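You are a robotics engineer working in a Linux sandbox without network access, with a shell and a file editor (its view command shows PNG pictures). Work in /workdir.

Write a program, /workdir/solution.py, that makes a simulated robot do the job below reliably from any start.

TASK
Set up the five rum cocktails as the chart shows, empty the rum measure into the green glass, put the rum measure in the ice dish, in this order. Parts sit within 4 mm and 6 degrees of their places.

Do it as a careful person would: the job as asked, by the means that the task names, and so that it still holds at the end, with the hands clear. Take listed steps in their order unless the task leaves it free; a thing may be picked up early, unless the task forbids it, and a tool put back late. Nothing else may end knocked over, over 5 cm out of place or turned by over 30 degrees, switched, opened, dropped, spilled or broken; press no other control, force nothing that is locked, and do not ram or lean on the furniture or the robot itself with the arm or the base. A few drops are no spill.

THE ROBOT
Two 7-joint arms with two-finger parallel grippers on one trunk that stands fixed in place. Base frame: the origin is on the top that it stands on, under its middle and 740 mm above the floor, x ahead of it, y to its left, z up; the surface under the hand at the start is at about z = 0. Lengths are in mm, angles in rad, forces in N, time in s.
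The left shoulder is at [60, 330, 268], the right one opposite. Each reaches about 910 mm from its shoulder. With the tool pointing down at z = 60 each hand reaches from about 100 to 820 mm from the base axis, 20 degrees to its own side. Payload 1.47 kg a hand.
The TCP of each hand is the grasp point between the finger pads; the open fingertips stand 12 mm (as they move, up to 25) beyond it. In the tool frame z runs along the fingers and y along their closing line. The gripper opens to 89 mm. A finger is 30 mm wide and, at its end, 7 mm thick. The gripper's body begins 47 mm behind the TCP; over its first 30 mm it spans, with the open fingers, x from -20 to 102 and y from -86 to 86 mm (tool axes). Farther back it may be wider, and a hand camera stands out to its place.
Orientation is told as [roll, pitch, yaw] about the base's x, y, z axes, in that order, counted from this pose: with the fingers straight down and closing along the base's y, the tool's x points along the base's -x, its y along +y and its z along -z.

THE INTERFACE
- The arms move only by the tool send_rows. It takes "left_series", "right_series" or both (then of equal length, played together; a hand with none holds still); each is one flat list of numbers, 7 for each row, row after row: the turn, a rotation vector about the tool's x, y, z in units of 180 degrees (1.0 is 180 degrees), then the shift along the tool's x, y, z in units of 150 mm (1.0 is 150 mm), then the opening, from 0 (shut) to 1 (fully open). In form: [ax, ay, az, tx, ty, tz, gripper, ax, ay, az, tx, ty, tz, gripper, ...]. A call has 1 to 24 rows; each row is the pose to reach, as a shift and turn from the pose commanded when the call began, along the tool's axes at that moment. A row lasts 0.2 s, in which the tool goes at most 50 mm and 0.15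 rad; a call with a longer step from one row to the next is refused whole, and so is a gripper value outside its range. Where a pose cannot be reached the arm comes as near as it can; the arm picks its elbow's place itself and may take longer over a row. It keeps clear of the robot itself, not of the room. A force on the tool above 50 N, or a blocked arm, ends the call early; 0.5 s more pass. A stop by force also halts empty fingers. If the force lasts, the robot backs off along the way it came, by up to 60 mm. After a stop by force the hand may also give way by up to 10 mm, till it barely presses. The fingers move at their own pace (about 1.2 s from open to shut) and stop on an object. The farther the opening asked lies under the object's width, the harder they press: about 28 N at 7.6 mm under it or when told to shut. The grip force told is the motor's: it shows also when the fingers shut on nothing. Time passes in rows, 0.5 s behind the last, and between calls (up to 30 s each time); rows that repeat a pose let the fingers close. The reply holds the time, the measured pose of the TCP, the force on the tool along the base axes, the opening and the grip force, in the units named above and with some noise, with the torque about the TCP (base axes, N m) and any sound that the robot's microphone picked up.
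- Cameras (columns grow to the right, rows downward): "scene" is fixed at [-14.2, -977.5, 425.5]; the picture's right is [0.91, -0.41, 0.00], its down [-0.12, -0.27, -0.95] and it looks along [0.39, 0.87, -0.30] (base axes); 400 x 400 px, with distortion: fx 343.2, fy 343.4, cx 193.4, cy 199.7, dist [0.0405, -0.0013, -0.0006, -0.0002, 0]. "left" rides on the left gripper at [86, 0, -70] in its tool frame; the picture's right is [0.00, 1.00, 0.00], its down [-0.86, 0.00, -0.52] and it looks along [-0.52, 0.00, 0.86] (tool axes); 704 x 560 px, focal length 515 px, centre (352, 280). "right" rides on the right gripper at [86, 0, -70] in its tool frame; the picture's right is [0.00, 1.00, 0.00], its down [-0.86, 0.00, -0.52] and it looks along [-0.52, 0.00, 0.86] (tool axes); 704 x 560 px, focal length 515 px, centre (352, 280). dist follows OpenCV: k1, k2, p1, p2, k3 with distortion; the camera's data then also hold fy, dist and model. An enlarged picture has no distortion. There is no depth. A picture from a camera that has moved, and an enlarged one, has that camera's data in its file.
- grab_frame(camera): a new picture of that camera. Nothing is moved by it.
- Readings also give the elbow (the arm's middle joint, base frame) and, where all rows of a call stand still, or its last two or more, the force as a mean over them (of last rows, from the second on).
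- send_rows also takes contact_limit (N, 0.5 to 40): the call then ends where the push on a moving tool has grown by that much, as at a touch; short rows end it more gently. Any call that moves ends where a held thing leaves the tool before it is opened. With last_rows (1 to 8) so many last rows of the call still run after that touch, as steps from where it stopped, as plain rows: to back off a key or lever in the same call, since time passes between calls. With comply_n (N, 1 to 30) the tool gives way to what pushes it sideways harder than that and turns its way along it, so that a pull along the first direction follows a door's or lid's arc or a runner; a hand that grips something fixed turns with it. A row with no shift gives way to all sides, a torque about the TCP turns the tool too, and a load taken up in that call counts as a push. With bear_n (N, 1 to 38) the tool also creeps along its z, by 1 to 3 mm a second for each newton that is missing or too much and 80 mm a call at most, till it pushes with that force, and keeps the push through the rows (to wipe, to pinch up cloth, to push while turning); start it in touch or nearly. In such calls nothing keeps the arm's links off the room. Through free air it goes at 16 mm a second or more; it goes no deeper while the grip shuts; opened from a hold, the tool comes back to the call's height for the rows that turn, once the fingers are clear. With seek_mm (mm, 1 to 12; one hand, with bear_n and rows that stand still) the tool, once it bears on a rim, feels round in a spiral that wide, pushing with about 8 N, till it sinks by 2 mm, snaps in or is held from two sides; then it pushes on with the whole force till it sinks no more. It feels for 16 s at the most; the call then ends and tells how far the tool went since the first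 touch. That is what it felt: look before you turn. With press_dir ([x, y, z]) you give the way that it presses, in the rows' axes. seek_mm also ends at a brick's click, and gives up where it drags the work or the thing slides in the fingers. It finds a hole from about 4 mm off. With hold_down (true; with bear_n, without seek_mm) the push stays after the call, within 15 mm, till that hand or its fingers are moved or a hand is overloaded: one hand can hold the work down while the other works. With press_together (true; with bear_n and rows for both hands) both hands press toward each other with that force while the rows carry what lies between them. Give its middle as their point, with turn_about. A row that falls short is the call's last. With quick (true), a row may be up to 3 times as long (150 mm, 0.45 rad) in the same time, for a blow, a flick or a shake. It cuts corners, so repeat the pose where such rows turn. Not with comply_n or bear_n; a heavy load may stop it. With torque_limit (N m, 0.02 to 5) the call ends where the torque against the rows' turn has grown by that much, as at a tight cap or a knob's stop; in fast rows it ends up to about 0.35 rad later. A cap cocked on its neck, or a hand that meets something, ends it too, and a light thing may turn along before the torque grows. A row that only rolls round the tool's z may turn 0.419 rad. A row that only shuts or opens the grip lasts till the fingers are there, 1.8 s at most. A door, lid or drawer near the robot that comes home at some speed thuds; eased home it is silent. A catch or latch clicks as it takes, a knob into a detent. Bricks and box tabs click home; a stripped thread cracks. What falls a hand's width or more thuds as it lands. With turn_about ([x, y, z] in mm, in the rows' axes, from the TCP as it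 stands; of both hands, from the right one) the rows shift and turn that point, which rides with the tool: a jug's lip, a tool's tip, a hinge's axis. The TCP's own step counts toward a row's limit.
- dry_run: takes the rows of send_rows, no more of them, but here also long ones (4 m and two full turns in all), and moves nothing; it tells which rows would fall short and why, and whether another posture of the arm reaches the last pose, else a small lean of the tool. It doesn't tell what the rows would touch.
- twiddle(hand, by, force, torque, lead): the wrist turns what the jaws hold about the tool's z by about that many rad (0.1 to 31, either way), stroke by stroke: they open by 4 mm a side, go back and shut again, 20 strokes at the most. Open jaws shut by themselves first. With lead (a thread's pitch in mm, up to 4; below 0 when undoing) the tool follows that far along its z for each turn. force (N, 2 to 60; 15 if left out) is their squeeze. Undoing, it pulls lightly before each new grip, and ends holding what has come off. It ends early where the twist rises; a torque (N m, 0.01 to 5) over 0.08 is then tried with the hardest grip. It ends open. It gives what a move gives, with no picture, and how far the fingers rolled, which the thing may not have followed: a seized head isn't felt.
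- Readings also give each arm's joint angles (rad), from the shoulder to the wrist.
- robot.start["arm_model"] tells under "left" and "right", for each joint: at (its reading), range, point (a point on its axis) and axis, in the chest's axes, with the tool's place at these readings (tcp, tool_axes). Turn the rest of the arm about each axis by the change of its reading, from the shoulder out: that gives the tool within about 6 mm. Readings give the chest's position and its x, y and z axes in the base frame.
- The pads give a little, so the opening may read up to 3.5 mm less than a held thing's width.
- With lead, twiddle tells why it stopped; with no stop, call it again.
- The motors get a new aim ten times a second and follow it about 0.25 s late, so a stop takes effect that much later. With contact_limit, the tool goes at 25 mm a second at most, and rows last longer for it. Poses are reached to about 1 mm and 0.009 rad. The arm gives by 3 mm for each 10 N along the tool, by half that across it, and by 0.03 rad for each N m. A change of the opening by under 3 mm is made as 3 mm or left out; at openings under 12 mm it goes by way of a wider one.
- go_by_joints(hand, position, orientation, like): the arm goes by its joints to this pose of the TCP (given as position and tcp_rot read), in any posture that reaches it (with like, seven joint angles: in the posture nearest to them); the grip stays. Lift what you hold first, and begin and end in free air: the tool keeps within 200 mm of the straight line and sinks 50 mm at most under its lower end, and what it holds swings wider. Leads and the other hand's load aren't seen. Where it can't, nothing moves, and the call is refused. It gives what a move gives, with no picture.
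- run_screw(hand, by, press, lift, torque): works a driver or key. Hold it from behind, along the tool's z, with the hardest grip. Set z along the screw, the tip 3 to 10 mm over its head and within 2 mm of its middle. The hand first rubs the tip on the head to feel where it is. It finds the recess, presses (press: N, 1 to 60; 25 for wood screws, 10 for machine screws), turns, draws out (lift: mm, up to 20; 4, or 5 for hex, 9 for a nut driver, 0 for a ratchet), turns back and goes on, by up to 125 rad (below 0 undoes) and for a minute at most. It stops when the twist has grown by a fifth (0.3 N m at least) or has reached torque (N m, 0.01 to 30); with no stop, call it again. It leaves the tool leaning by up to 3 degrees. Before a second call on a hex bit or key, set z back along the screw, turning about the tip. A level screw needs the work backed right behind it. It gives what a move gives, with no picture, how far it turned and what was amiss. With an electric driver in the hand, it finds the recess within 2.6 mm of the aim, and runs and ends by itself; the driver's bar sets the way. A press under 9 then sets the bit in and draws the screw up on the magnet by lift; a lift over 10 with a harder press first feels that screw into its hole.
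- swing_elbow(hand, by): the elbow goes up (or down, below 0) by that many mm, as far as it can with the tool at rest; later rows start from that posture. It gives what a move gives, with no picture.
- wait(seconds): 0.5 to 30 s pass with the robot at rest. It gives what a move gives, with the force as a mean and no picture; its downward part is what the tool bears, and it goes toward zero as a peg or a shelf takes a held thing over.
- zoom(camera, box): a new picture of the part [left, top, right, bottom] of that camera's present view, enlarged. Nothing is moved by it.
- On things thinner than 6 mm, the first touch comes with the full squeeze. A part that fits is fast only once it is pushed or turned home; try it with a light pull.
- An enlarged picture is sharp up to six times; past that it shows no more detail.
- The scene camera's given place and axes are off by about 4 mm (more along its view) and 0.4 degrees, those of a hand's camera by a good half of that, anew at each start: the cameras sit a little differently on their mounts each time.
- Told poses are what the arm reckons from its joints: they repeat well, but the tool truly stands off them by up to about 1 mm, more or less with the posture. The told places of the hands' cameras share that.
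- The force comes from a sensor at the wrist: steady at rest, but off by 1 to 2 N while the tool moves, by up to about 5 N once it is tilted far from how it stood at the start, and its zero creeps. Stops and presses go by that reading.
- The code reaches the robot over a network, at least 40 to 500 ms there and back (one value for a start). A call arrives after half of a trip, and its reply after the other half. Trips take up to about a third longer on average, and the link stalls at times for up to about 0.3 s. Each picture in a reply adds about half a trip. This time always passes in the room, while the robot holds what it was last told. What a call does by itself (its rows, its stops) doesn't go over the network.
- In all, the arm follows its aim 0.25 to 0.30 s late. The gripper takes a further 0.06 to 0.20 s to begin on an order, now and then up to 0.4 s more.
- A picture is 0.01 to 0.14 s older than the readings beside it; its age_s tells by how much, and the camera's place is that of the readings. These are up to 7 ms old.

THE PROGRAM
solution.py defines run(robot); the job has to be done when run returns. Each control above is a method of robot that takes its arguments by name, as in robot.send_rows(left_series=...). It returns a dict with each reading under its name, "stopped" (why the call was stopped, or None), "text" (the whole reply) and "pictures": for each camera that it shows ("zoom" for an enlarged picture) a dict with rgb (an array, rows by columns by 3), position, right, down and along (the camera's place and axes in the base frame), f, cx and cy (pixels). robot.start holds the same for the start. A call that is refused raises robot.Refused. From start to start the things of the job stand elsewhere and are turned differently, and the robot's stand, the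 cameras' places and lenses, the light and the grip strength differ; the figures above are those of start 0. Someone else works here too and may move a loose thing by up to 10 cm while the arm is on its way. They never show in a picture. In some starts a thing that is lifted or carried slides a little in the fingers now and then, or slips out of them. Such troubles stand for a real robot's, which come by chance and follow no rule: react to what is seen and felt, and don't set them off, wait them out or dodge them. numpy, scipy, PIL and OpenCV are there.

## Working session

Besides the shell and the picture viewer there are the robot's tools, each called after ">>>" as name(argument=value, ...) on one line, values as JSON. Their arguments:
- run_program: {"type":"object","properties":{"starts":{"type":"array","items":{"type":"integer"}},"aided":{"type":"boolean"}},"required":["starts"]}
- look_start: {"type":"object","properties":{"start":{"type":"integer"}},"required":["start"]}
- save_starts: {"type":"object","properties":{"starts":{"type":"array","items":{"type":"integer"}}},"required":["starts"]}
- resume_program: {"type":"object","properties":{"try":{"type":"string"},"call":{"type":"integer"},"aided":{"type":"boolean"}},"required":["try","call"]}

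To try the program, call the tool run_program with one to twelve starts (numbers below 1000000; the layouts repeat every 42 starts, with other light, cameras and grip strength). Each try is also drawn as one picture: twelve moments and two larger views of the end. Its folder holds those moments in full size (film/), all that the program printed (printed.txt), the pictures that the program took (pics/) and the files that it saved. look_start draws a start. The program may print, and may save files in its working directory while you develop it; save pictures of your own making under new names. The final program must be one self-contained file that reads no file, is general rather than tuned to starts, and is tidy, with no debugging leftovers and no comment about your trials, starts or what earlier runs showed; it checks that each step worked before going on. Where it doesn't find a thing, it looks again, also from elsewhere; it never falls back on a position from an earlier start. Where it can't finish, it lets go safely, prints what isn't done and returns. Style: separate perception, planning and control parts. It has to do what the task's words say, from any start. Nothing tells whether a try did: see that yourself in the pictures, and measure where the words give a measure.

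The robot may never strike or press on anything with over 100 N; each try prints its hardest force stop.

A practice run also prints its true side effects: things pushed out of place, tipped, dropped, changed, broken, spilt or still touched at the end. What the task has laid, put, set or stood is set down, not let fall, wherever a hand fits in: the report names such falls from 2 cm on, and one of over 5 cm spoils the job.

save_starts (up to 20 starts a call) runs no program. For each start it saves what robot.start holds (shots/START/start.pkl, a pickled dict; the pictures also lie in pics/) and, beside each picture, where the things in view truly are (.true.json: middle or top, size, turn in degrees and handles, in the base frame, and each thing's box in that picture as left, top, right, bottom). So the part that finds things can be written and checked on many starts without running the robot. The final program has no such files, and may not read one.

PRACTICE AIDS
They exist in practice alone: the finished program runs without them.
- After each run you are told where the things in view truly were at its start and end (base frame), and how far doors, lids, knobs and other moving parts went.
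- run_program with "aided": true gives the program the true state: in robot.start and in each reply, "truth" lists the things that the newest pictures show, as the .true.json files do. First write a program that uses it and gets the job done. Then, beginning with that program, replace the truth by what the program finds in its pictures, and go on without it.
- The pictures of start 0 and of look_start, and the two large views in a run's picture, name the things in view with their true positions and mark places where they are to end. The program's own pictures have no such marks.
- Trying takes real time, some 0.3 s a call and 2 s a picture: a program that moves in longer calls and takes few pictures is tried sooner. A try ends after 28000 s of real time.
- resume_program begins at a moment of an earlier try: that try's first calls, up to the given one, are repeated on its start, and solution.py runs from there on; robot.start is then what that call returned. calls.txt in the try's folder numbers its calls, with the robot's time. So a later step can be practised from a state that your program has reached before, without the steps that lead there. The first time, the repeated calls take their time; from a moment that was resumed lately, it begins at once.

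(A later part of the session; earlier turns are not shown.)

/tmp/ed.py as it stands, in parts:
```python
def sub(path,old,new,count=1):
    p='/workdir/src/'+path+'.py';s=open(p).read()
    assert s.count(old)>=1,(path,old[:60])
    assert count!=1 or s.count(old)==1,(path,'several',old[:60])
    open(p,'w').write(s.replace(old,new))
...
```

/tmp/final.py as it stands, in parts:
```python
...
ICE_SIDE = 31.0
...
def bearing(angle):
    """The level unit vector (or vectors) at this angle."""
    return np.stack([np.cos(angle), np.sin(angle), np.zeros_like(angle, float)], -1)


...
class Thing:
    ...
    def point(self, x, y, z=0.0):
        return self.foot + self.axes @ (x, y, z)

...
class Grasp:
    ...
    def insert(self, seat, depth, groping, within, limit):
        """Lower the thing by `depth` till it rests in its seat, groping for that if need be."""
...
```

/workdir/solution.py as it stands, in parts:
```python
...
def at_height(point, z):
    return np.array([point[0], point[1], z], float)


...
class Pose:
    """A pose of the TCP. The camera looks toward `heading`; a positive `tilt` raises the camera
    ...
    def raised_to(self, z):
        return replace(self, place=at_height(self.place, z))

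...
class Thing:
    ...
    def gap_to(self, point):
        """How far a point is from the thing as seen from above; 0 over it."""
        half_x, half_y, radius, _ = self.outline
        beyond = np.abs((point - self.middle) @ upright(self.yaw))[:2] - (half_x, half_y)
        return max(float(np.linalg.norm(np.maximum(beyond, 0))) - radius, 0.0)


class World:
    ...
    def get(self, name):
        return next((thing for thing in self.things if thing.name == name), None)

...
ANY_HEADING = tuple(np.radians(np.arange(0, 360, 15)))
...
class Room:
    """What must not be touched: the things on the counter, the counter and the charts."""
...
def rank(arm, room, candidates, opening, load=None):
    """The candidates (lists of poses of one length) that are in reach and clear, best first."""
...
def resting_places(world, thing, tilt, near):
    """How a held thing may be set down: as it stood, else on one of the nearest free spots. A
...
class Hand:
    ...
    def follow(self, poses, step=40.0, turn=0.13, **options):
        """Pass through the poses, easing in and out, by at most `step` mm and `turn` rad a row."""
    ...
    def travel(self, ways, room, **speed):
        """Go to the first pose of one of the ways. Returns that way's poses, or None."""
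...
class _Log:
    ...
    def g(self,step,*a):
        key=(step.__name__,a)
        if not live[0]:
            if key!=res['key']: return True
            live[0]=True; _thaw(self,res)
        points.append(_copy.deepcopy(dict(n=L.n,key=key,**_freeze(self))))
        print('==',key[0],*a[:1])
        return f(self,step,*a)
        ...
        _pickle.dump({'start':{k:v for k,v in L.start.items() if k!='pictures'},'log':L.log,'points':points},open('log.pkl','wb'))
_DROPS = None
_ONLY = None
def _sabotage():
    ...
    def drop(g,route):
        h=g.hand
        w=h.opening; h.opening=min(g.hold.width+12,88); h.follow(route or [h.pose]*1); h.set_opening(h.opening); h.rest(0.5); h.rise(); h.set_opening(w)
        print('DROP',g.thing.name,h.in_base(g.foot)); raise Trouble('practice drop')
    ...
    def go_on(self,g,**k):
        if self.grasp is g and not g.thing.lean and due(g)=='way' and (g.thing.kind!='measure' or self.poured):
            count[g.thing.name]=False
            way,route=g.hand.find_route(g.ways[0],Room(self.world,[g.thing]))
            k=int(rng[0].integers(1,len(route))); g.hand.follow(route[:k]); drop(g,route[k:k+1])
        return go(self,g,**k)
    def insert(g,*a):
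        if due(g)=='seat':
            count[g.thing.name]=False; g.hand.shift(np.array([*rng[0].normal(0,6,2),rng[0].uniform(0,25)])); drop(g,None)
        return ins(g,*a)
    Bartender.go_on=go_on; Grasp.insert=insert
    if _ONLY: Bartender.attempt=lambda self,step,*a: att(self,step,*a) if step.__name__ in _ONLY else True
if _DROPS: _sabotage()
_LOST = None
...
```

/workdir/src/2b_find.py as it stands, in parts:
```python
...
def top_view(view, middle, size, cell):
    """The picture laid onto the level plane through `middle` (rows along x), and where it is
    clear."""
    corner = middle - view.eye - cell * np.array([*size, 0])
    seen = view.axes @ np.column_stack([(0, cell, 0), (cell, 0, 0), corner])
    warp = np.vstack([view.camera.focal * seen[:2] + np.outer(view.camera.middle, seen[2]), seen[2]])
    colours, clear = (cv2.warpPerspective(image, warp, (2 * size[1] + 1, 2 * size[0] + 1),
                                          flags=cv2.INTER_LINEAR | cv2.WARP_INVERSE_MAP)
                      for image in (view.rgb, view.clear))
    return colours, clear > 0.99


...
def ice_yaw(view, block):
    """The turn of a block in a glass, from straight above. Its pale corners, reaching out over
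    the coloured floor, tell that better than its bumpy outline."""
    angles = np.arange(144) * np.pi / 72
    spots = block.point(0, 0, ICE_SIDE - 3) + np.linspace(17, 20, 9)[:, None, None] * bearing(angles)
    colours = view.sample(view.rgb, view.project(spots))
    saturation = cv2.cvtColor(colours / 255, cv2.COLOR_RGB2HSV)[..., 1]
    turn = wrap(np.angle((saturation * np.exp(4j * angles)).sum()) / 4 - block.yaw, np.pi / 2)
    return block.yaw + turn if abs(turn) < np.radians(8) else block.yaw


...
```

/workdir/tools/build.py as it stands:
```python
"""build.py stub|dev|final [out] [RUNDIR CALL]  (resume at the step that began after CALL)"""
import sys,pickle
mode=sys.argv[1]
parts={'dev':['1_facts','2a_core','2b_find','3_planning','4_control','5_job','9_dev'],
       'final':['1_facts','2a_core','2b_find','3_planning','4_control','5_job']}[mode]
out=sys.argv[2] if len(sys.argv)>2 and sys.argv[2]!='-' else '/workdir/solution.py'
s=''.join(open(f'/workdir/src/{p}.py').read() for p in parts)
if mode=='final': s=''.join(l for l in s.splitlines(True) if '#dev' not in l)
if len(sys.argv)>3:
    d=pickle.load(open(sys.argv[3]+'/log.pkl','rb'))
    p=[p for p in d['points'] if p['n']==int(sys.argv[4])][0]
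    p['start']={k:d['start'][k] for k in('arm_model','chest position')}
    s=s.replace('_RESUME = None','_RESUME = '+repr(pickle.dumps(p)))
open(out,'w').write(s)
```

```bash
cd /workdir && cat /tmp/ed.py; python3 - <<'E'
import sys; sys.path.insert(0,'/tmp')
from ed import *
sub('2b_find','''    warp = np.vstack([view.camera.focal * seen[:2] + np.outer(view.camera.middle, seen[2]), seen[2]])
''','''    pixels = view.camera.focal * seen[:2] + np.outer(view.camera.middle, seen[2])
    warp = np.vstack([pixels, seen[2]])
''')
sub('2b_find','''    angles = np.arange(144) * np.pi / 72
    spots = block.point(0, 0, ICE_SIDE - 3) + np.linspace(17, 20, 9)[:, None, None] * bearing(angles)
''','''    angles, radii = np.arange(144) * np.pi / 72, np.linspace(17, 20, 9)
    spots = block.point(0, 0, ICE_SIDE - 3) + radii[:, None, None] * bearing(angles)
''')
E
python3 tools/build.py dev; cp -r src src_bak6
```

```text
def sub(path,old,new,count=1):
    p='/workdir/src/'+path+'.py';s=open(p).read()
    assert s.count(old)>=1,(path,old[:60])
    assert count!=1 or s.count(old)==1,(path,'several',old[:60])
    open(p,'w').write(s.replace(old,new))
def between(path,a,b,new):
    p='/workdir/src/'+path+'.py';s=open(p).read()
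    i=s.index(a);j=s.index(b,i) if b else len(s)
    open(p,'w').write(s[:i]+new+s[j:])
```

>>> run_program(starts=[48,49,50,51,52,53,54,55,56,57], aided=true)

```text
start 48: the program ran to its end; ended at 841 s after 473 calls; force stops 0; side effects: none; picture: runs/043_start48/film.png
truly, at the start (base frame, mm): tasting board middle [255.0, 321.0, 11.0], turned -95.0 degrees; green glass middle [395.0, 164.0, 41.0], turned 12.0 degrees; ice block middle [138.0, 725.0, 20.0], turned -140.0 degrees; lime wheel middle [249.0, -38.0, 27.0], turned -83.0 degrees; blue glass middle [404.0, 541.0, 41.0], turned 132.0 degrees; lime wheel middle [182.0, -47.0, 27.0], turned -83.0 degrees; orange glass middle [386.0, 298.0, 41.0], turned -13.0 degrees; ice block middle [183.0, 686.0, 20.0], turned -126.0 degrees; orange wheel middle [317.0, -30.0, 33.0], turned -83.0 degrees; yellow glass middle [417.0, 11.0, 41.0], turned -2.0 degrees; pineapple wedge middle [216.0, -43.0, 27.0], turned -83.0 degrees; red glass middle [440.0, 416.0, 41.0], turned -132.0 degrees; lemon wheel middle [283.0, -34.0, 30.0], turned -83.0 degrees; rum measure middle [491.0, 558.0, 28.0], turned 71.0 degrees; dish top [141.0, 683.0, 4.0], turned -131.0 degrees; leaflet middle [642.0, 96.0, 133.0], turned -89.0 degrees
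truly, at the end (base frame, mm): tasting board middle [255.0, 321.0, 11.0], turned -95.0 degrees; green glass middle [282.0, 504.0, 54.0], turned 87.0 degrees; lime wheel middle [293.0, 480.0, 92.0], turned 115.0 degrees; blue glass middle [276.0, 413.0, 54.0], turned 133.0 degrees; lime wheel middle [287.0, 388.0, 92.0], turned -65.0 degrees; orange glass middle [267.0, 320.0, 54.0], turned 17.0 degrees; orange wheel middle [278.0, 296.0, 92.0], turned -64.0 degrees; yellow glass middle [261.0, 230.0, 54.0], turned 28.0 degrees; pineapple wedge middle [273.0, 206.0, 93.0], turned -65.0 degrees; red glass middle [253.0, 138.0, 54.0], turned 168.0 degrees; lemon wheel middle [264.0, 114.0, 92.0], turned -64.0 degrees; rum measure middle [142.0, 683.0, 32.0], turned 87.0 degrees; dish top [141.0, 683.0, 4.0], turned -131.0 degrees; ice dish middle [141.0, 683.0, 7.0], turned -131.0 degrees
[473] All done.

start 49: the program ran to its end; ended at 741 s after 478 calls; force stops 0; side effects: none; picture: runs/043_start49/film.png
truly, at the start (base frame, mm): tasting board middle [301.0, -80.0, 11.0], turned -90.0 degrees; green glass middle [426.0, -289.0, 41.0], turned -66.0 degrees; ice block middle [339.0, 257.0, 20.0], turned 78.0 degrees; lime wheel middle [222.0, -440.0, 27.0], turned -65.0 degrees; blue glass middle [495.0, 101.0, 41.0], turned 95.0 degrees; ice block middle [343.0, 317.0, 20.0], turned 85.0 degrees; lime wheel middle [160.0, -468.0, 27.0], turned -65.0 degrees; orange glass middle [455.0, -137.0, 41.0], turned -106.0 degrees; ice block middle [280.0, 260.0, 20.0], turned 92.0 degrees; orange wheel middle [284.0, -411.0, 33.0], turned -65.0 degrees; yellow glass middle [142.0, -199.0, 41.0], turned 121.0 degrees; pineapple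 wedge middle [191.0, -454.0, 27.0], turned -65.0 degrees; red glass middle [481.0, -22.0, 41.0], turned -139.0 degrees; lemon wheel middle [253.0, -426.0, 30.0], turned -65.0 degrees; rum measure middle [517.0, 224.0, 28.0], turned 97.0 degrees; dish top [311.0, 288.0, 4.0], turned 87.0 degrees
truly, at the end (base frame, mm): tasting board middle [301.0, -80.0, 11.0], turned -90.0 degrees; green glass middle [313.0, 104.0, 54.0], turned -6.0 degrees; lime wheel middle [326.0, 81.0, 92.0], turned 120.0 degrees; blue glass middle [312.0, 12.0, 54.0], turned 109.0 degrees; ice block middle [314.0, -81.0, 43.0], turned 50.0 degrees; lime wheel middle [326.0, -11.0, 92.0], turned 120.0 degrees; orange glass middle [314.0, -80.0, 54.0], turned -121.0 degrees; ice block middle [313.0, 11.0, 43.0], turned 25.0 degrees; orange wheel middle [327.0, -103.0, 92.0], turned 120.0 degrees; yellow glass middle [313.0, -173.0, 54.0], turned 31.0 degrees; pineapple wedge middle [327.0, -196.0, 93.0], turned -60.0 degrees; red glass middle [313.0, -264.0, 54.0], turned -154.0 degrees; lemon wheel middle [327.0, -288.0, 92.0], turned -60.0 degrees; rum measure middle [312.0, 289.0, 32.0], turned -114.0 degrees; dish top [311.0, 288.0, 4.0], turned 87.0 degrees; garnish rack middle [222.0, -440.0, 9.0], turned -65.0 degrees
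[478] All done.

start 50: the program ran to its end; ended at 927 s after 571 calls; force stops 0; side effects: none; picture: runs/043_start50/film.png
truly, at the start (base frame, mm): tasting board middle [203.0, 57.0, 11.0], turned -97.0 degrees; green glass middle [370.0, -120.0, 41.0], turned -101.0 degrees; ice block middle [192.0, 402.0, 20.0], turned 8.0 degrees; lime wheel middle [294.0, -316.0, 27.0], turned -88.0 degrees; blue glass middle [358.0, 487.0, 41.0], turned 22.0 degrees; ice block middle [249.0, 420.0, 20.0], turned 15.0 degrees; lime wheel middle [227.0, -318.0, 27.0], turned -88.0 degrees; orange glass middle [344.0, -13.0, 41.0], turned 53.0 degrees; ice block middle [174.0, 459.0, 20.0], turned 22.0 degrees; orange wheel middle [362.0, -315.0, 33.0], turned -88.0 degrees; yellow glass middle [66.0, -197.0, 41.0], turned -176.0 degrees; pineapple wedge middle [260.0, -317.0, 27.0], turned -88.0 degrees; red glass middle [384.0, 109.0, 41.0], turned -6.0 degrees; lemon wheel middle [328.0, -316.0, 30.0], turned -88.0 degrees; rum measure middle [437.0, 393.0, 28.0], turned -160.0 degrees; dish top [212.0, 439.0, 4.0], turned 17.0 degrees
truly, at the end (base frame, mm): tasting board middle [203.0, 57.0, 11.0], turned -97.0 degrees; green glass middle [239.0, 238.0, 54.0], turned -41.0 degrees; ice block middle [215.0, 56.0, 43.0], turned -49.0 degrees; lime wheel middle [249.0, 213.0, 92.0], turned -67.0 degrees; blue glass middle [226.0, 148.0, 54.0], turned -54.0 degrees; lime wheel middle [237.0, 122.0, 92.0], turned -67.0 degrees; orange glass middle [215.0, 55.0, 54.0], turned 83.0 degrees; ice block middle [227.0, 147.0, 43.0], turned -75.0 degrees; orange wheel middle [226.0, 31.0, 92.0], turned -67.0 degrees; yellow glass middle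 [204.0, -36.0, 54.0], turned 123.0 degrees; pineapple wedge middle [214.0, -61.0, 93.0], turned -67.0 degrees; red glass middle [193.0, -126.0, 54.0], turned -51.0 degrees; lemon wheel middle [204.0, -151.0, 92.0], turned -67.0 degrees; rum measure middle [213.0, 439.0, 32.0], turned -137.0 degrees; dish top [212.0, 439.0, 4.0], turned 17.0 degrees; ice dish middle [212.0, 439.0, 7.0], turned 17.0 degrees
[100] Trouble: the orange glass is not where it was.
[571] All done.

start 51: the program ran to its end; ended at 825 s after 467 calls; force stops 0; side effects: none; picture: runs/043_start51/film.png
truly, at the start (base frame, mm): tasting board middle [261.0, 171.0, 11.0], turned -80.0 degrees; green glass middle [437.0, -28.0, 41.0], turned 177.0 degrees; lime wheel middle [279.0, -249.0, 27.0], turned -74.0 degrees; blue glass middle [404.0, 122.0, 41.0], turned 89.0 degrees; lime wheel middle [213.0, -267.0, 27.0], turned -74.0 degrees; orange glass middle [490.0, 120.0, 41.0], turned 91.0 degrees; ice block middle [177.0, 597.0, 20.0], turned -21.0 degrees; orange wheel middle [344.0, -231.0, 33.0], turned -74.0 degrees; yellow glass middle [466.0, -181.0, 41.0], turned -40.0 degrees; pineapple wedge middle [246.0, -258.0, 27.0], turned -74.0 degrees; red glass middle [448.0, 228.0, 41.0], turned 79.0 degrees; lemon wheel middle [311.0, -240.0, 30.0], turned -74.0 degrees; rum measure middle [421.0, 388.0, 28.0], turned -2.0 degrees; garnish rack middle [279.0, -249.0, 9.0], turned -74.0 degrees
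truly, at the end (base frame, mm): tasting board middle [261.0, 171.0, 11.0], turned -80.0 degrees; green glass middle [240.0, 354.0, 54.0], turned -3.0 degrees; lime wheel middle [258.0, 333.0, 92.0], turned 130.0 degrees; blue glass middle [257.0, 263.0, 54.0], turned 120.0 degrees; lime wheel middle [274.0, 243.0, 92.0], turned -50.0 degrees; orange glass middle [273.0, 174.0, 54.0], turned 15.0 degrees; orange wheel middle [291.0, 153.0, 92.0], turned -50.0 degrees; yellow glass middle [290.0, 83.0, 54.0], turned -114.0 degrees; pineapple wedge middle [308.0, 63.0, 93.0], turned -50.0 degrees; red glass middle [305.0, -8.0, 54.0], turned 67.0 degrees; lemon wheel middle [322.0, -29.0, 92.0], turned -50.0 degrees; rum measure middle [191.0, 557.0, 32.0], turned 46.0 degrees; dish top [191.0, 556.0, 4.0], turned -26.0 degrees; ice dish middle [191.0, 556.0, 7.0], turned -26.0 degrees
[467] All done.

start 52: the program ran to its end; ended at 852 s after 535 calls; force stops 0; side effects: none; picture: runs/043_start52/film.png
truly, at the start (base frame, mm): tasting board middle [208.0, 14.0, 11.0], turned 80.0 degrees; green glass middle [478.0, -79.0, 41.0], turned 68.0 degrees; lime wheel middle [432.0, -346.0, 27.0], turned -93.0 degrees; blue glass middle [408.0, 219.0, 41.0], turned 80.0 degrees; ice block middle [348.0, 456.0, 20.0], turned -17.0 degrees; lime wheel middle [364.0, -343.0, 27.0], turned -93.0 degrees; orange glass middle [374.0, 88.0, 41.0], turned 68.0 degrees; orange wheel middle [500.0, -349.0, 33.0], turned -93.0 degrees; yellow glass middle [365.0, -170.0, 41.0], turned -73.0 degrees; pineapple wedge middle [398.0, -344.0, 27.0], turned -93.0 degrees; red glass middle [388.0, -28.0, 41.0], turned 2.0 degrees; lemon wheel middle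 [466.0, -347.0, 30.0], turned -93.0 degrees; rum measure middle [305.0, 350.0, 28.0], turned 20.0 degrees; recipe chart middle [636.0, 229.0, 133.0], turned -88.0 degrees
truly, at the end (base frame, mm): tasting board middle [208.0, 14.0, 11.0], turned 80.0 degrees; orange glass middle [196.0, 16.0, 54.0], turned 53.0 degrees; orange wheel middle [187.0, 41.0, 92.0], turned 110.0 degrees; yellow glass middle [212.0, 107.0, 54.0], turned 21.0 degrees; pineapple wedge middle [203.0, 133.0, 93.0], turned 111.0 degrees; red glass middle [227.0, 198.0, 54.0], turned 32.0 degrees; lemon wheel middle [217.0, 223.0, 92.0], turned -69.0 degrees; rum measure middle [327.0, 492.0, 32.0], turned 51.0 degrees; dish top [327.0, 493.0, 4.0], turned -15.0 degrees; ice dish middle [327.0, 493.0, 7.0], turned -15.0 degrees
[135] STOP stopped in row 5 (left hand): the held thing left the tool; the commanded pose is now the measured one
[135] Trouble: stopped in row 5 (left hand): the held thing left the tool; the commanded pose is now the measured one.
[535] All done.

start 53: the program ran to its end; ended at 734 s after 467 calls; force stops 0; side effects: none; picture: runs/043_start53/film.png
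truly, at the start (base frame, mm): tasting board middle [284.0, 190.0, 11.0], turned -96.0 degrees; green glass middle [433.0, 20.0, 41.0], turned -101.0 degrees; ice block middle [158.0, 556.0, 20.0], turned -80.0 degrees; lime wheel middle [344.0, -145.0, 27.0], turned -94.0 degrees; blue glass middle [458.0, 584.0, 41.0], turned -8.0 degrees; ice block middle [178.0, 499.0, 20.0], turned -73.0 degrees; lime wheel middle [276.0, -141.0, 27.0], turned -94.0 degrees; orange glass middle [486.0, 167.0, 41.0], turned 135.0 degrees; ice block middle [215.0, 576.0, 20.0], turned -66.0 degrees; orange wheel middle [412.0, -150.0, 33.0], turned -94.0 degrees; yellow glass middle [338.0, -350.0, 41.0], turned 12.0 degrees; pineapple wedge middle [310.0, -143.0, 27.0], turned -94.0 degrees; red glass middle [510.0, 404.0, 41.0], turned 18.0 degrees; lemon wheel middle [378.0, -147.0, 30.0], turned -94.0 degrees; rum measure middle [514.0, 254.0, 28.0], turned -1.0 degrees; dish top [196.0, 538.0, 4.0], turned -71.0 degrees
truly, at the end (base frame, mm): tasting board middle [284.0, 190.0, 11.0], turned -96.0 degrees; green glass middle [314.0, 372.0, 54.0], turned -40.0 degrees; lime wheel middle [326.0, 348.0, 92.0], turned -66.0 degrees; blue glass middle [304.0, 280.0, 54.0], turned -67.0 degrees; lime wheel middle [315.0, 256.0, 92.0], turned -66.0 degrees; orange glass middle [296.0, 189.0, 54.0], turned 150.0 degrees; orange wheel middle [309.0, 165.0, 92.0], turned -66.0 degrees; yellow glass middle [287.0, 98.0, 54.0], turned 72.0 degrees; pineapple wedge middle [297.0, 73.0, 93.0], turned -66.0 degrees; red glass middle [278.0, 5.0, 54.0], turned -177.0 degrees; lemon wheel middle [289.0, -20.0, 92.0], turned -66.0 degrees; rum measure middle [197.0, 538.0, 32.0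], turned -60.0 degrees; dish top [196.0, 538.0, 4.0], turned -71.0 degrees; ice dish middle [196.0, 538.0, 7.0], turned -71.0 degrees
[467] All done.

start 54: the program ran to its end; ended at 777 s after 512 calls; force stops 0; side effects: none; picture: runs/043_start54/film.png
truly, at the start (base frame, mm): tasting board middle [273.0, -80.0, 11.0], turned -88.0 degrees; green glass middle [407.0, -181.0, 41.0], turned 66.0 degrees; lime wheel middle [232.0, -456.0, 27.0], turned -64.0 degrees; blue glass middle [418.0, 160.0, 41.0], turned 163.0 degrees; lime wheel middle [171.0, -486.0, 27.0], turned -64.0 degrees; orange glass middle [437.0, -82.0, 41.0], turned -1.0 degrees; ice block middle [340.0, 335.0, 20.0], turned -137.0 degrees; orange wheel middle [293.0, -427.0, 33.0], turned -64.0 degrees; yellow glass middle [412.0, -440.0, 41.0], turned 5.0 degrees; pineapple wedge middle [201.0, -471.0, 27.0], turned -64.0 degrees; red glass middle [430.0, 14.0, 41.0], turned 63.0 degrees; lemon wheel middle [263.0, -442.0, 30.0], turned -64.0 degrees; rum measure middle [467.0, 250.0, 28.0], turned 33.0 degrees; recipe chart middle [659.0, 216.0, 133.0], turned -89.0 degrees
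truly, at the end (base frame, mm): tasting board middle [273.0, -80.0, 11.0], turned -88.0 degrees; green glass middle [279.0, 105.0, 54.0], turned 96.0 degrees; ice block middle [282.0, 12.0, 43.0], turned 116.0 degrees; lime wheel middle [293.0, 83.0, 92.0], turned 122.0 degrees; blue glass middle [283.0, 11.0, 54.0], turned 141.0 degrees; lime wheel middle [297.0, -11.0, 92.0], turned 122.0 degrees; orange glass middle [285.0, -80.0, 54.0], turned -16.0 degrees; ice block middle [278.0, 105.0, 43.0], turned -179.0 degrees; orange wheel middle [299.0, -102.0, 92.0], turned 122.0 degrees; yellow glass middle [288.0, -171.0, 54.0], turned 50.0 degrees; pineapple wedge middle [303.0, -194.0, 93.0], turned -58.0 degrees; red glass middle [290.0, -263.0, 54.0], turned 33.0 degrees; lemon wheel middle [304.0, -286.0, 92.0], turned -58.0 degrees; rum measure middle [298.0, 339.0, 32.0], turned 169.0 degrees; garnish rack middle [232.0, -456.0, 9.0], turned -64.0 degrees
[70] Trouble: the blue glass is not where it was.
[512] All done.

start 55: the program ran to its end; ended at 753 s after 493 calls; force stops 0; side effects: none; picture: runs/043_start55/film.png
truly, at the start (base frame, mm): tasting board middle [212.0, -21.0, 11.0], turned 99.0 degrees; green glass middle [392.0, -127.0, 41.0], turned -98.0 degrees; ice block middle [364.0, 393.0, 20.0], turned -15.0 degrees; lime wheel middle [400.0, -344.0, 27.0], turned -98.0 degrees; blue glass middle [365.0, 194.0, 41.0], turned -70.0 degrees; ice block middle [423.0, 387.0, 20.0], turned -8.0 degrees; lime wheel middle [332.0, -334.0, 27.0], turned -98.0 degrees; orange glass middle [419.0, -24.0, 41.0], turned -1.0 degrees; ice block middle [370.0, 453.0, 20.0], turned -1.0 degrees; orange wheel middle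 [467.0, -353.0, 33.0], turned -98.0 degrees; yellow glass middle [415.0, -221.0, 41.0], turned 174.0 degrees; pineapple wedge middle [366.0, -339.0, 27.0], turned -98.0 degrees; red glass middle [357.0, 101.0, 41.0], turned 89.0 degrees; lemon wheel middle [433.0, -348.0, 30.0], turned -98.0 degrees; rum measure middle [230.0, 374.0, 28.0], turned 58.0 degrees; dish top [397.0, 420.0, 4.0], turned -6.0 degrees
truly, at the end (base frame, mm): tasting board middle [212.0, -21.0, 11.0], turned 99.0 degrees; green glass middle [229.0, -206.0, 54.0], turned -107.0 degrees; ice block middle [215.0, -114.0, 43.0], turned -56.0 degrees; lime wheel middle [198.0, -93.0, 92.0], turned -51.0 degrees; blue glass middle [215.0, -114.0, 54.0], turned -115.0 degrees; lime wheel middle [213.0, -185.0, 92.0], turned -51.0 degrees; orange glass middle [200.0, -23.0, 54.0], turned -31.0 degrees; ice block middle [229.0, -207.0, 43.0], turned -80.0 degrees; orange wheel middle [184.0, -2.0, 92.0], turned -51.0 degrees; yellow glass middle [186.0, 68.0, 54.0], turned 173.0 degrees; pineapple wedge middle [169.0, 89.0, 93.0], turned -51.0 degrees; red glass middle [172.0, 157.0, 54.0], turned 104.0 degrees; lemon wheel middle [155.0, 178.0, 92.0], turned 129.0 degrees; rum measure middle [397.0, 420.0, 32.0], turned 28.0 degrees; dish top [397.0, 420.0, 4.0], turned -6.0 degrees
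[493] All done.

start 56: the program ran to its end; ended at 885 s after 521 calls; force stops 0; side effects: none; picture: runs/043_start56/film.png
truly, at the start (base frame, mm): tasting board middle [221.0, -42.0, 11.0], turned -86.0 degrees; green glass middle [435.0, -195.0, 41.0], turned 107.0 degrees; ice block middle [221.0, 383.0, 20.0], turned -108.0 degrees; lime wheel middle [250.0, -385.0, 27.0], turned -68.0 degrees; blue glass middle [351.0, 169.0, 41.0], turned 77.0 degrees; ice block middle [211.0, 324.0, 20.0], turned -101.0 degrees; lime wheel middle [187.0, -410.0, 27.0], turned -68.0 degrees; orange glass middle [449.0, 42.0, 41.0], turned 159.0 degrees; ice block middle [280.0, 373.0, 20.0], turned -94.0 degrees; orange wheel middle [313.0, -360.0, 33.0], turned -68.0 degrees; yellow glass middle [427.0, -290.0, 41.0], turned 85.0 degrees; pineapple wedge middle [219.0, -397.0, 27.0], turned -68.0 degrees; red glass middle [431.0, -60.0, 41.0], turned -156.0 degrees; lemon wheel middle [282.0, -372.0, 30.0], turned -68.0 degrees; rum measure middle [418.0, 414.0, 28.0], turned -85.0 degrees; dish top [246.0, 349.0, 4.0], turned -99.0 degrees
truly, at the end (base frame, mm): tasting board middle [221.0, -42.0, 11.0], turned -86.0 degrees; green glass middle [220.0, 142.0, 54.0], turned 168.0 degrees; ice block middle [232.0, -40.0, 43.0], turned -127.0 degrees; lime wheel middle [234.0, 120.0, 92.0], turned 124.0 degrees; blue glass middle [226.0, 50.0, 54.0], turned 77.0 degrees; ice block middle [225.0, 51.0, 43.0], turned -60.0 degrees; lime wheel middle [241.0, 29.0, 92.0], turned 124.0 degrees; orange glass middle [233.0, -41.0, 54.0], turned 175.0 degrees; orange wheel middle [248.0, -64.0, 92.0], turned 124.0 degrees; yellow glass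 middle [239.0, -132.0, 54.0], turned 130.0 degrees; pineapple wedge middle [254.0, -155.0, 93.0], turned 124.0 degrees; red glass middle [247.0, -225.0, 54.0], turned 174.0 degrees; lemon wheel middle [262.0, -247.0, 92.0], turned -56.0 degrees; rum measure middle [246.0, 349.0, 32.0], turned 19.0 degrees; dish top [246.0, 349.0, 4.0], turned -99.0 degrees
[521] All done.

start 57: the program ran to its end; ended at 770 s after 487 calls; force stops 0; side effects: none; picture: runs/043_start57/film.png
truly, at the start (base frame, mm): tasting board middle [202.0, -13.0, 11.0], turned 73.0 degrees; green glass middle [458.0, -124.0, 41.0], turned 67.0 degrees; ice block middle [242.0, 312.0, 20.0], turned 52.0 degrees; lime wheel middle [345.0, -323.0, 27.0], turned -84.0 degrees; blue glass middle [415.0, 469.0, 41.0], turned -70.0 degrees; ice block middle [271.0, 365.0, 20.0], turned 59.0 degrees; lime wheel middle [278.0, -330.0, 27.0], turned -84.0 degrees; orange glass middle [496.0, 8.0, 41.0], turned 25.0 degrees; ice block middle [189.0, 341.0, 20.0], turned 66.0 degrees; orange wheel middle [413.0, -316.0, 33.0], turned -84.0 degrees; yellow glass middle [510.0, -221.0, 41.0], turned 8.0 degrees; pineapple wedge middle [312.0, -326.0, 27.0], turned -84.0 degrees; red glass middle [431.0, 147.0, 41.0], turned -164.0 degrees; lemon wheel middle [379.0, -320.0, 30.0], turned -84.0 degrees; rum measure middle [368.0, 275.0, 28.0], turned 161.0 degrees; dish top [230.0, 353.0, 4.0], turned 61.0 degrees
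truly, at the end (base frame, mm): tasting board middle [202.0, -13.0, 11.0], turned 73.0 degrees; green glass middle [136.0, -186.0, 54.0], turned 142.0 degrees; ice block middle [136.0, -185.0, 43.0], turned 163.0 degrees; lime wheel middle [130.0, -160.0, 92.0], turned -77.0 degrees; blue glass middle [164.0, -97.0, 54.0], turned -160.0 degrees; ice block middle [163.0, -97.0, 43.0], turned -169.0 degrees; lime wheel middle [157.0, -71.0, 92.0], turned -78.0 degrees; orange glass middle [191.0, -11.0, 54.0], turned -14.0 degrees; ice block middle [192.0, -11.0, 43.0], turned 33.0 degrees; orange wheel middle [186.0, 16.0, 92.0], turned 102.0 degrees; yellow glass middle [218.0, 77.0, 54.0], turned -51.0 degrees; pineapple wedge middle [213.0, 103.0, 93.0], turned 102.0 degrees; red glass middle [244.0, 165.0, 54.0], turned -133.0 degrees; lemon wheel middle [238.0, 190.0, 92.0], turned 102.0 degrees; rum measure middle [231.0, 353.0, 32.0], turned 161.0 degrees; dish top [230.0, 353.0, 4.0], turned 61.0 degrees
[487] All done.
```

```bash
cd /workdir && cat tools/judge.py; python3 tools/judge.py runs/043_start* ; python3 /tmp/q2.py 043 2>&1 | tail -30; grep -h "off middle" runs/043_*/log.txt
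```

```text
"""judge.py RUNS...: last known truth of each thing from the log (aided runs), against the chart"""
import sys,pickle,numpy as np
w=lambda a,p:(a+p/2)%p-p/2
for run in sys.argv[1:]:
    d=pickle.load(open(run+'/log.pkl','rb'));T={};parts={}
    for e in d['log']:
        for x in e.get('truth') or []:
            if 'centre' not in x: continue
            if x['name'].endswith('glass') or x['name'] in('tasting board','ice dish','rum measure'): T[x['name']]=x
            elif 38<x['centre'][2]<100 and x['name']!='garnish rack':
                G=[g for n,g in T.items() if n.endswith('glass') and np.hypot(*(np.array(g['centre'])-x['centre'])[:2])<33]
                if G: parts[G[0]['name'].split()[0],'ice' if 'ice' in x['name'] else 'fruit']=x
    if 'tasting board' not in T: continue
    b=T['tasting board'];o=[]
    for c,y in(('green',0),('blue',25),('orange',50)):
        x=parts.get((c,'ice'))
        o.append(f"{w(x['yaw']-b['yaw']-y,90):3.0f}/{np.hypot(*(np.array(x['centre'])-T[c+' glass']['centre'])[:2]):.1f}/{x['centre'][2]:.0f}" if x else '-')
    for c in('green','blue','orange','yellow','red'):
        x=parts.get((c,'fruit'))
        if x:
            a=np.radians(b['yaw']+30);e=np.array(x['centre'])[:2]-T[c+' glass']['centre'][:2]-27.5*np.array([np.cos(a),np.sin(a)])
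        o.append(f"{w(x['yaw']-b['yaw']-30,180):2.0f}/{np.hypot(*e):.1f}" if x else '-')
    print(run.split('/')[-1].ljust(12),*o)
043_start48    1/1.0/43  -1/1.4/43   0/1.4/43  0/1.1  0/0.6  1/1.1  0/1.0  1/1.1
043_start49    0/1.0/43   0/1.4/43   0/1.0/43  0/1.1  0/0.9  0/1.1  0/0.9  0/0.3
043_start50    0/1.0/43  -3/1.4/43  -2/1.0/43  0/0.8  0/0.7  0/1.3  0/0.8  0/0.4
043_start51    1/2.0/43   0/1.0/43  -1/1.4/43  0/0.3  0/1.3  0/0.3  0/1.1  0/0.7
043_start52    0/1.0/43   0/0.0/43   0/1.4/43  0/1.0  0/0.4  0/0.9  1/0.4  1/1.0
043_start53   -1/1.0/43  -1/1.4/43   1/1.4/43  0/1.4  0/1.1  0/2.1  0/1.2  0/0.2
043_start54   -1/1.0/43  -1/1.4/43   1/1.4/43  0/1.4  0/1.4  0/1.4  0/0.5  0/0.7
043_start55    1/1.0/43   0/0.0/43   0/0.0/43  0/1.4  0/0.5  0/1.4  0/0.5  0/0.5
043_start56    1/1.0/43   1/1.4/43  -1/1.4/43  0/1.6  0/1.8  0/0.4  0/0.4  0/0.9
043_start57    0/1.0/43   3/1.0/43   0/1.0/43  0/0.8 -1/1.1 -1/1.2 -1/1.4 -1/1.8
043_start48 r -0.25 cam in  post -0.3 ff2.1 i0.1
043_start49 r -0.25 cam out post -0.7 ff2.3 i0.2
043_start50 l   0.0 cam out post -0.6 ff3.1 i0.6
043_start51 l   0.0 cam out post -0.6 ff3.7 i0.1
043_start52 r   0.0 cam out post  0.1 ff2.5 i0.6
043_start53 l   0.0 cam out post -0.7 ff3.1 i0.1
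043_start54 r -0.25 cam out post -0.8 ff2.4 i0.0
043_start55 r   0.0 cam out post -1.4 ff3.5 m0.4(24.2,-0.3) i-0.4
043_start56 r -0.45 cam in  post  0.2 ff3.5 m0.1(23.7,-0.4) m-0.4(23.7,0.2) i0.3
043_start57 r   0.0 cam out post -1.0 ff1.7 i0.1
[470]   off middle [-0.73 -0.11  0.  ]
[475]   off middle [-0.86 -0.21  0.  ]
[539]   off middle [-1.98  0.38  0.  ]
[568]   off middle [-0.89  0.48  0.  ]
[464]   off middle [0.26 0.54 0.  ]
[532]   off middle [-0.78  1.08  0.  ]
[464]   off middle [-1.25 -1.42  0.  ]
[506]   off middle [-0.56  0.84  0.  ]
[487]   off middle [-0.03 -0.2   0.  ]
[515]   off middle [-0.32 -0.41  0.  ]
[481]   off middle [-0.71  0.94  0.  ]
```

View /workdir/runs/043_start52/film.png

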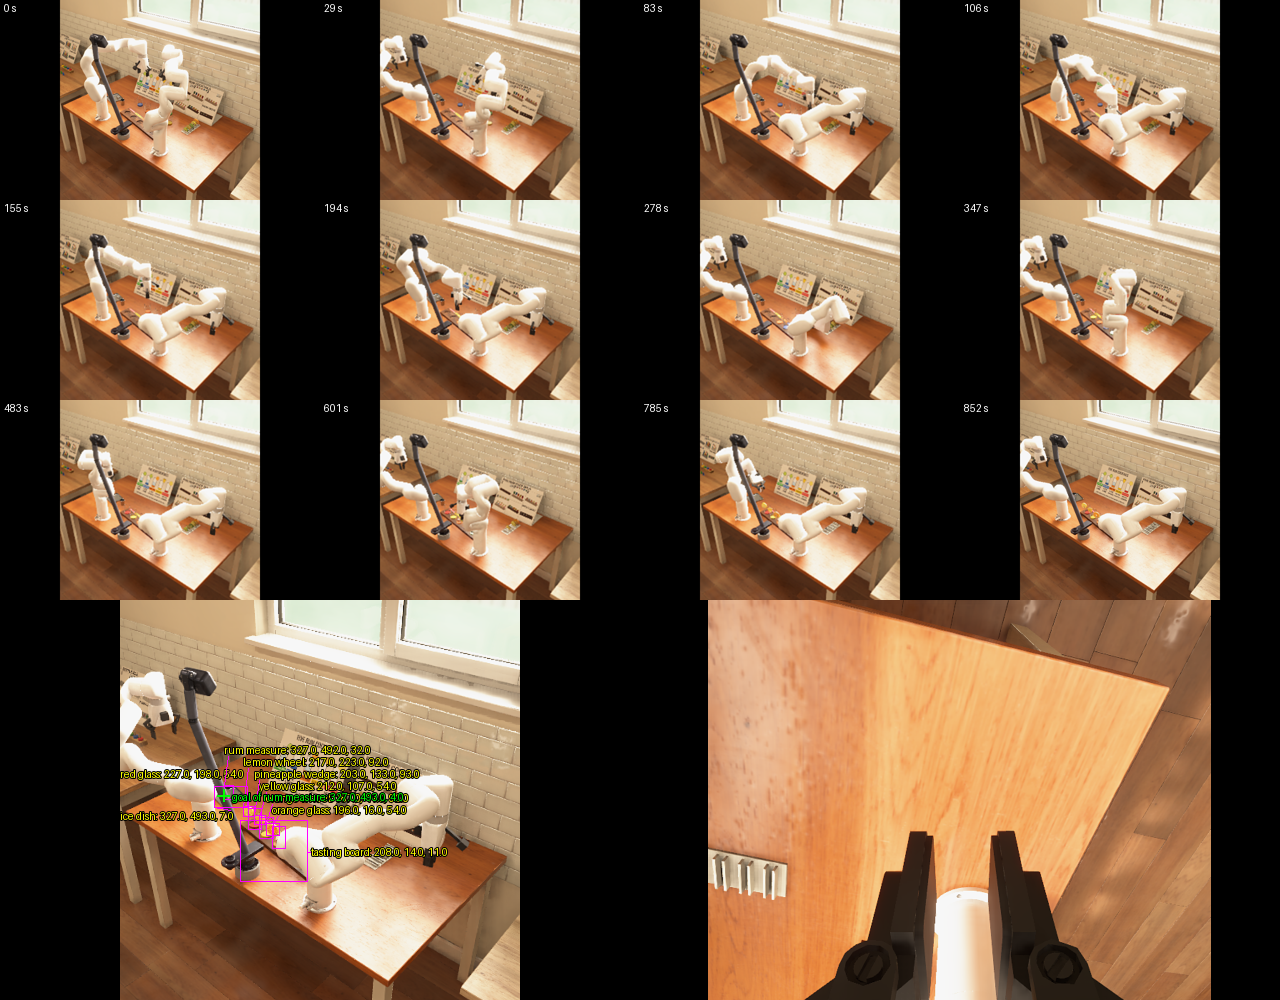

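```bash
cd /workdir && for f in $(grep -l "left the tool" runs/*/log.txt); do echo "--- $f"; awk '/==/{s=$0} /STOP.*left the tool/{print s; print substr($0,1,60)} /All done|Not done/{print substr($0,1,120)}' $f; done; ls -d runs/*/ | wc -l; grep -l SLID runs/*/log.txt | wc -l
```

```text
--- runs/027_start15/log.txt
[101] == place_glass orange
[119] STOP stopped in row 7 (left hand): the held thing left
[515] Not done: put the orange glass on the board; put the yellow glass on the board; put the red glass on the board; pu
--- runs/027_start33/log.txt
[410] == add_rum
[442] STOP stopped in row 18 (right hand): the held thing le
[482] All done.
--- runs/031_start15/log.txt
[101] == place_glass orange
[118] STOP stopped in row 7 (left hand): the held thing left
[216] All done.
--- runs/033_start31/log.txt
[0] == place_glass green
[116] STOP stopped in row 5 (left hand): the held thing left
[603] All done.
--- runs/041_start15/log.txt
[168] == place_glass red
[183] STOP stopped in row 5 (right hand): the held thing lef
[206] Not done: put the red glass on the board; put ice into the green glass; put ice into the blue glass; put ice into 
--- runs/043_start52/log.txt
[119] == place_glass yellow
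[135] STOP stopped in row 5 (left hand): the held thing left
[535] All done.
108
17
```

```bash
cd /workdir && sed -n '/== add_rum/,$p' runs/027_start33/log.txt | cut -c1-200; cat runs/027_start33/printed.txt | tail -5; ls runs/027_start33; echo; for f in $(grep -l SLID runs/0[34]*/log.txt); do echo "--- $f"; awk '/==/{s=$0} /held/{h=$0} /SLID/{print s, "|", h}' $f | cut -c1-140; done
```

```text
[410] == add_rum
[414] plan right 0.95 2.01
[418]   loc measure [ 0.57 -1.03  0.66] 0.0 s0.86 m0.86 v1.00
[420]   loc measure [0.08 0.16 1.01] 0.0 s0.67 m0.67 v0.90
[430]   loc green glass [ 0.12 -0.29  0.66] 0.0 s0.79 m0.79 v0.90
[433]   rum 0.24
[438]   held [-0.16  0.    0.95] -0.6 s0.74
[438]   rum 0.07
[442] STOP stopped in row 18 (right hand): the held thing left the tool; the commanded pose is now the measured one
[442] SOUND heard thud
[442] Trouble: stopped in row 18 (right hand): the held thing left the tool; the commanded pose is now the measured one.
[451] unmoved measure [-25.53   0.58   0.  ] 0.04
[451] cand measure [371.38 183.99] 0.84 True
[451]   ice peaks [0.06, 0.06, 0.06, 0.06]
[451] found board 219 -199 -90; dish 196 182 63; rack 399 -441 51; measure 371 184 0
[453] plan left -0.8 2.02
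[457]   out of sight measure
[459]   loc measure [-1.46  0.76 -0.26] 0.0 s0.67 m0.67 v1.00
[469]   held [-2.4   0.   -0.82] 3.0 s0.22
[470]   out of sight dish
[472]   loc dish [ 0.26 -0.61  0.29] -0.3 s0.89 m0.89 v0.30
[475]   insert [0. 0. 0.] True [-0.19  0.49 -0.7 ] [0.6 0.7 0.6]
[478]   loc measure [ 2.49 -1.48  0.49] 0.0 s0.64 m0.64 v1.00
[478] == stand_clear
[482] All done.
real 1159s {'go_by_joints': 48, 'dry_run': 51, 'send_rows': 770, 'grab_frame': 137, 'wait': 10}
[442] STOP stopped in row 18 (right hand): the held thing left the tool; the commanded pose is now the measured one
[442] Trouble: stopped in row 18 (right hand): the held thing left the tool; the commanded pose is now the measured one.
[482] All done.
calls.txt
film
film.png
log.pkl
log.txt
pics
printed.txt
solution.py

--- runs/032_start24/log.txt
[255] == place_glass orange | [281]   held [ -0.14   0.   -20.25] -0.0 s0.52
--- runs/032_start25/log.txt
[130] == place_glass blue | [160]   held [ -0.16   0.   -21.98] 0.2 s0.49
--- runs/032_start27/log.txt
[278] == place_glass red | [333]   held [-5.56  0.    0.33] -3.7 s0.48
--- runs/032_start28/log.txt
[0] == place_glass green | [46]   held [ 1.59  0.   -5.82] -0.1 s0.50
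[57] == place_glass blue | [89]   held [  0.05   0.   -19.29] 0.1 s0.58
--- runs/036_start35/log.txt
[117] == place_glass yellow | [140]   held [ 0.32  0.   -5.67] 0.5 s0.46
--- runs/038_start29/log.txt
[162] == place_glass red | [180]   held [ 1.26  0.   -3.23] 0.2 s0.56
--- runs/038_start3/log.txt
[151] == place_glass red | [169]   held [ 2.36  0.   -7.04] 0.2 s0.50
--- runs/038_start39/log.txt
[60] == place_glass blue | [79]   held [  0.42   0.   -18.18] -0.6 s0.53
[445] == add_rum | [476]   held [-3.12  0.   -9.91] -0.0 s0.65
--- runs/041_start15/log.txt
[61] == place_glass blue | [79]   held [ -0.84   0.   -23.  ] -1.0 s0.47
[91] == place_glass orange | [121]   held [  1.01   0.   -18.38] -0.4 s0.52
--- runs/041_start31/log.txt
[0] == place_glass green | [49]   held [  0.76   0.   -16.83] 0.3 s0.47
[123] == place_glass yellow | [147]   held [ 0.5  0.  -3.6] 0.1 s0.46
--- runs/041_start42/log.txt
[434] == add_rum | [470]   held [-3.08  0.    0.87] -3.9 s0.68
--- runs/041_start45/log.txt
[155] == place_glass red | [172]   held [ 1.09  0.   -4.47] 0.4 s0.53
[433] == add_rum | [466]   held [-4.33  0.    0.95] -3.1 s0.50
[433] == add_rum | [470]   held [-0.94  0.    4.14] -2.2 s0.68
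--- runs/043_start51/log.txt
[89] == place_glass orange | [107]   held [0.95 0.   5.17] -0.2 s0.50
```

```bash
cd /workdir && python3 - <<'E'
import sys; sys.path.insert(0,'/tmp')
from ed import *
sub('9_dev','''            k=int(rng[0].integers(1,len(route))); g.hand.follow(route[:k]); drop(g,route[k:k+1])
''','''            k=int(rng[0].integers(1,len(route)))
            if _DROPS.get('tip'):
                clear=lambda p:min(t.gap_to(p.place) for t in self.world.things if t is not g.thing)
                spot=resting_places(self.world,g.thing,g.tilt,route[k].place+[*rng[0].normal(0,60,2),0])[1]
                P=[Pose(at_height(spot.foot,200),h,-0.2*np.sign(g.tilt)) for h in ANY_HEADING]
                W=rank(g.hand.arm,Room(self.world,[g.thing]),[[p,p.raised_to(110)] for p in P],60)
                ps=g.hand.travel([W[i] for i in rng[0].permutation(len(W))],Room(self.world,[g.thing])); g.hand.follow(ps[1:]); drop(g,None)
            g.hand.follow(route[:k]); drop(g,route[k:k+1])
''')
E
python3 tools/build.py dev && sed -i "s/^_DROPS = None/_DROPS = {'measure':1,'tip':1}/; s/^_ONLY = None/_ONLY = ['add_ice','add_rum','stand_clear']/" solution.py && grep -n "^_DROPS\|^_ONLY" solution.py
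```

```text
2203:_DROPS = {'measure':1,'tip':1}
2204:_ONLY = ['add_ice','add_rum','stand_clear']
```

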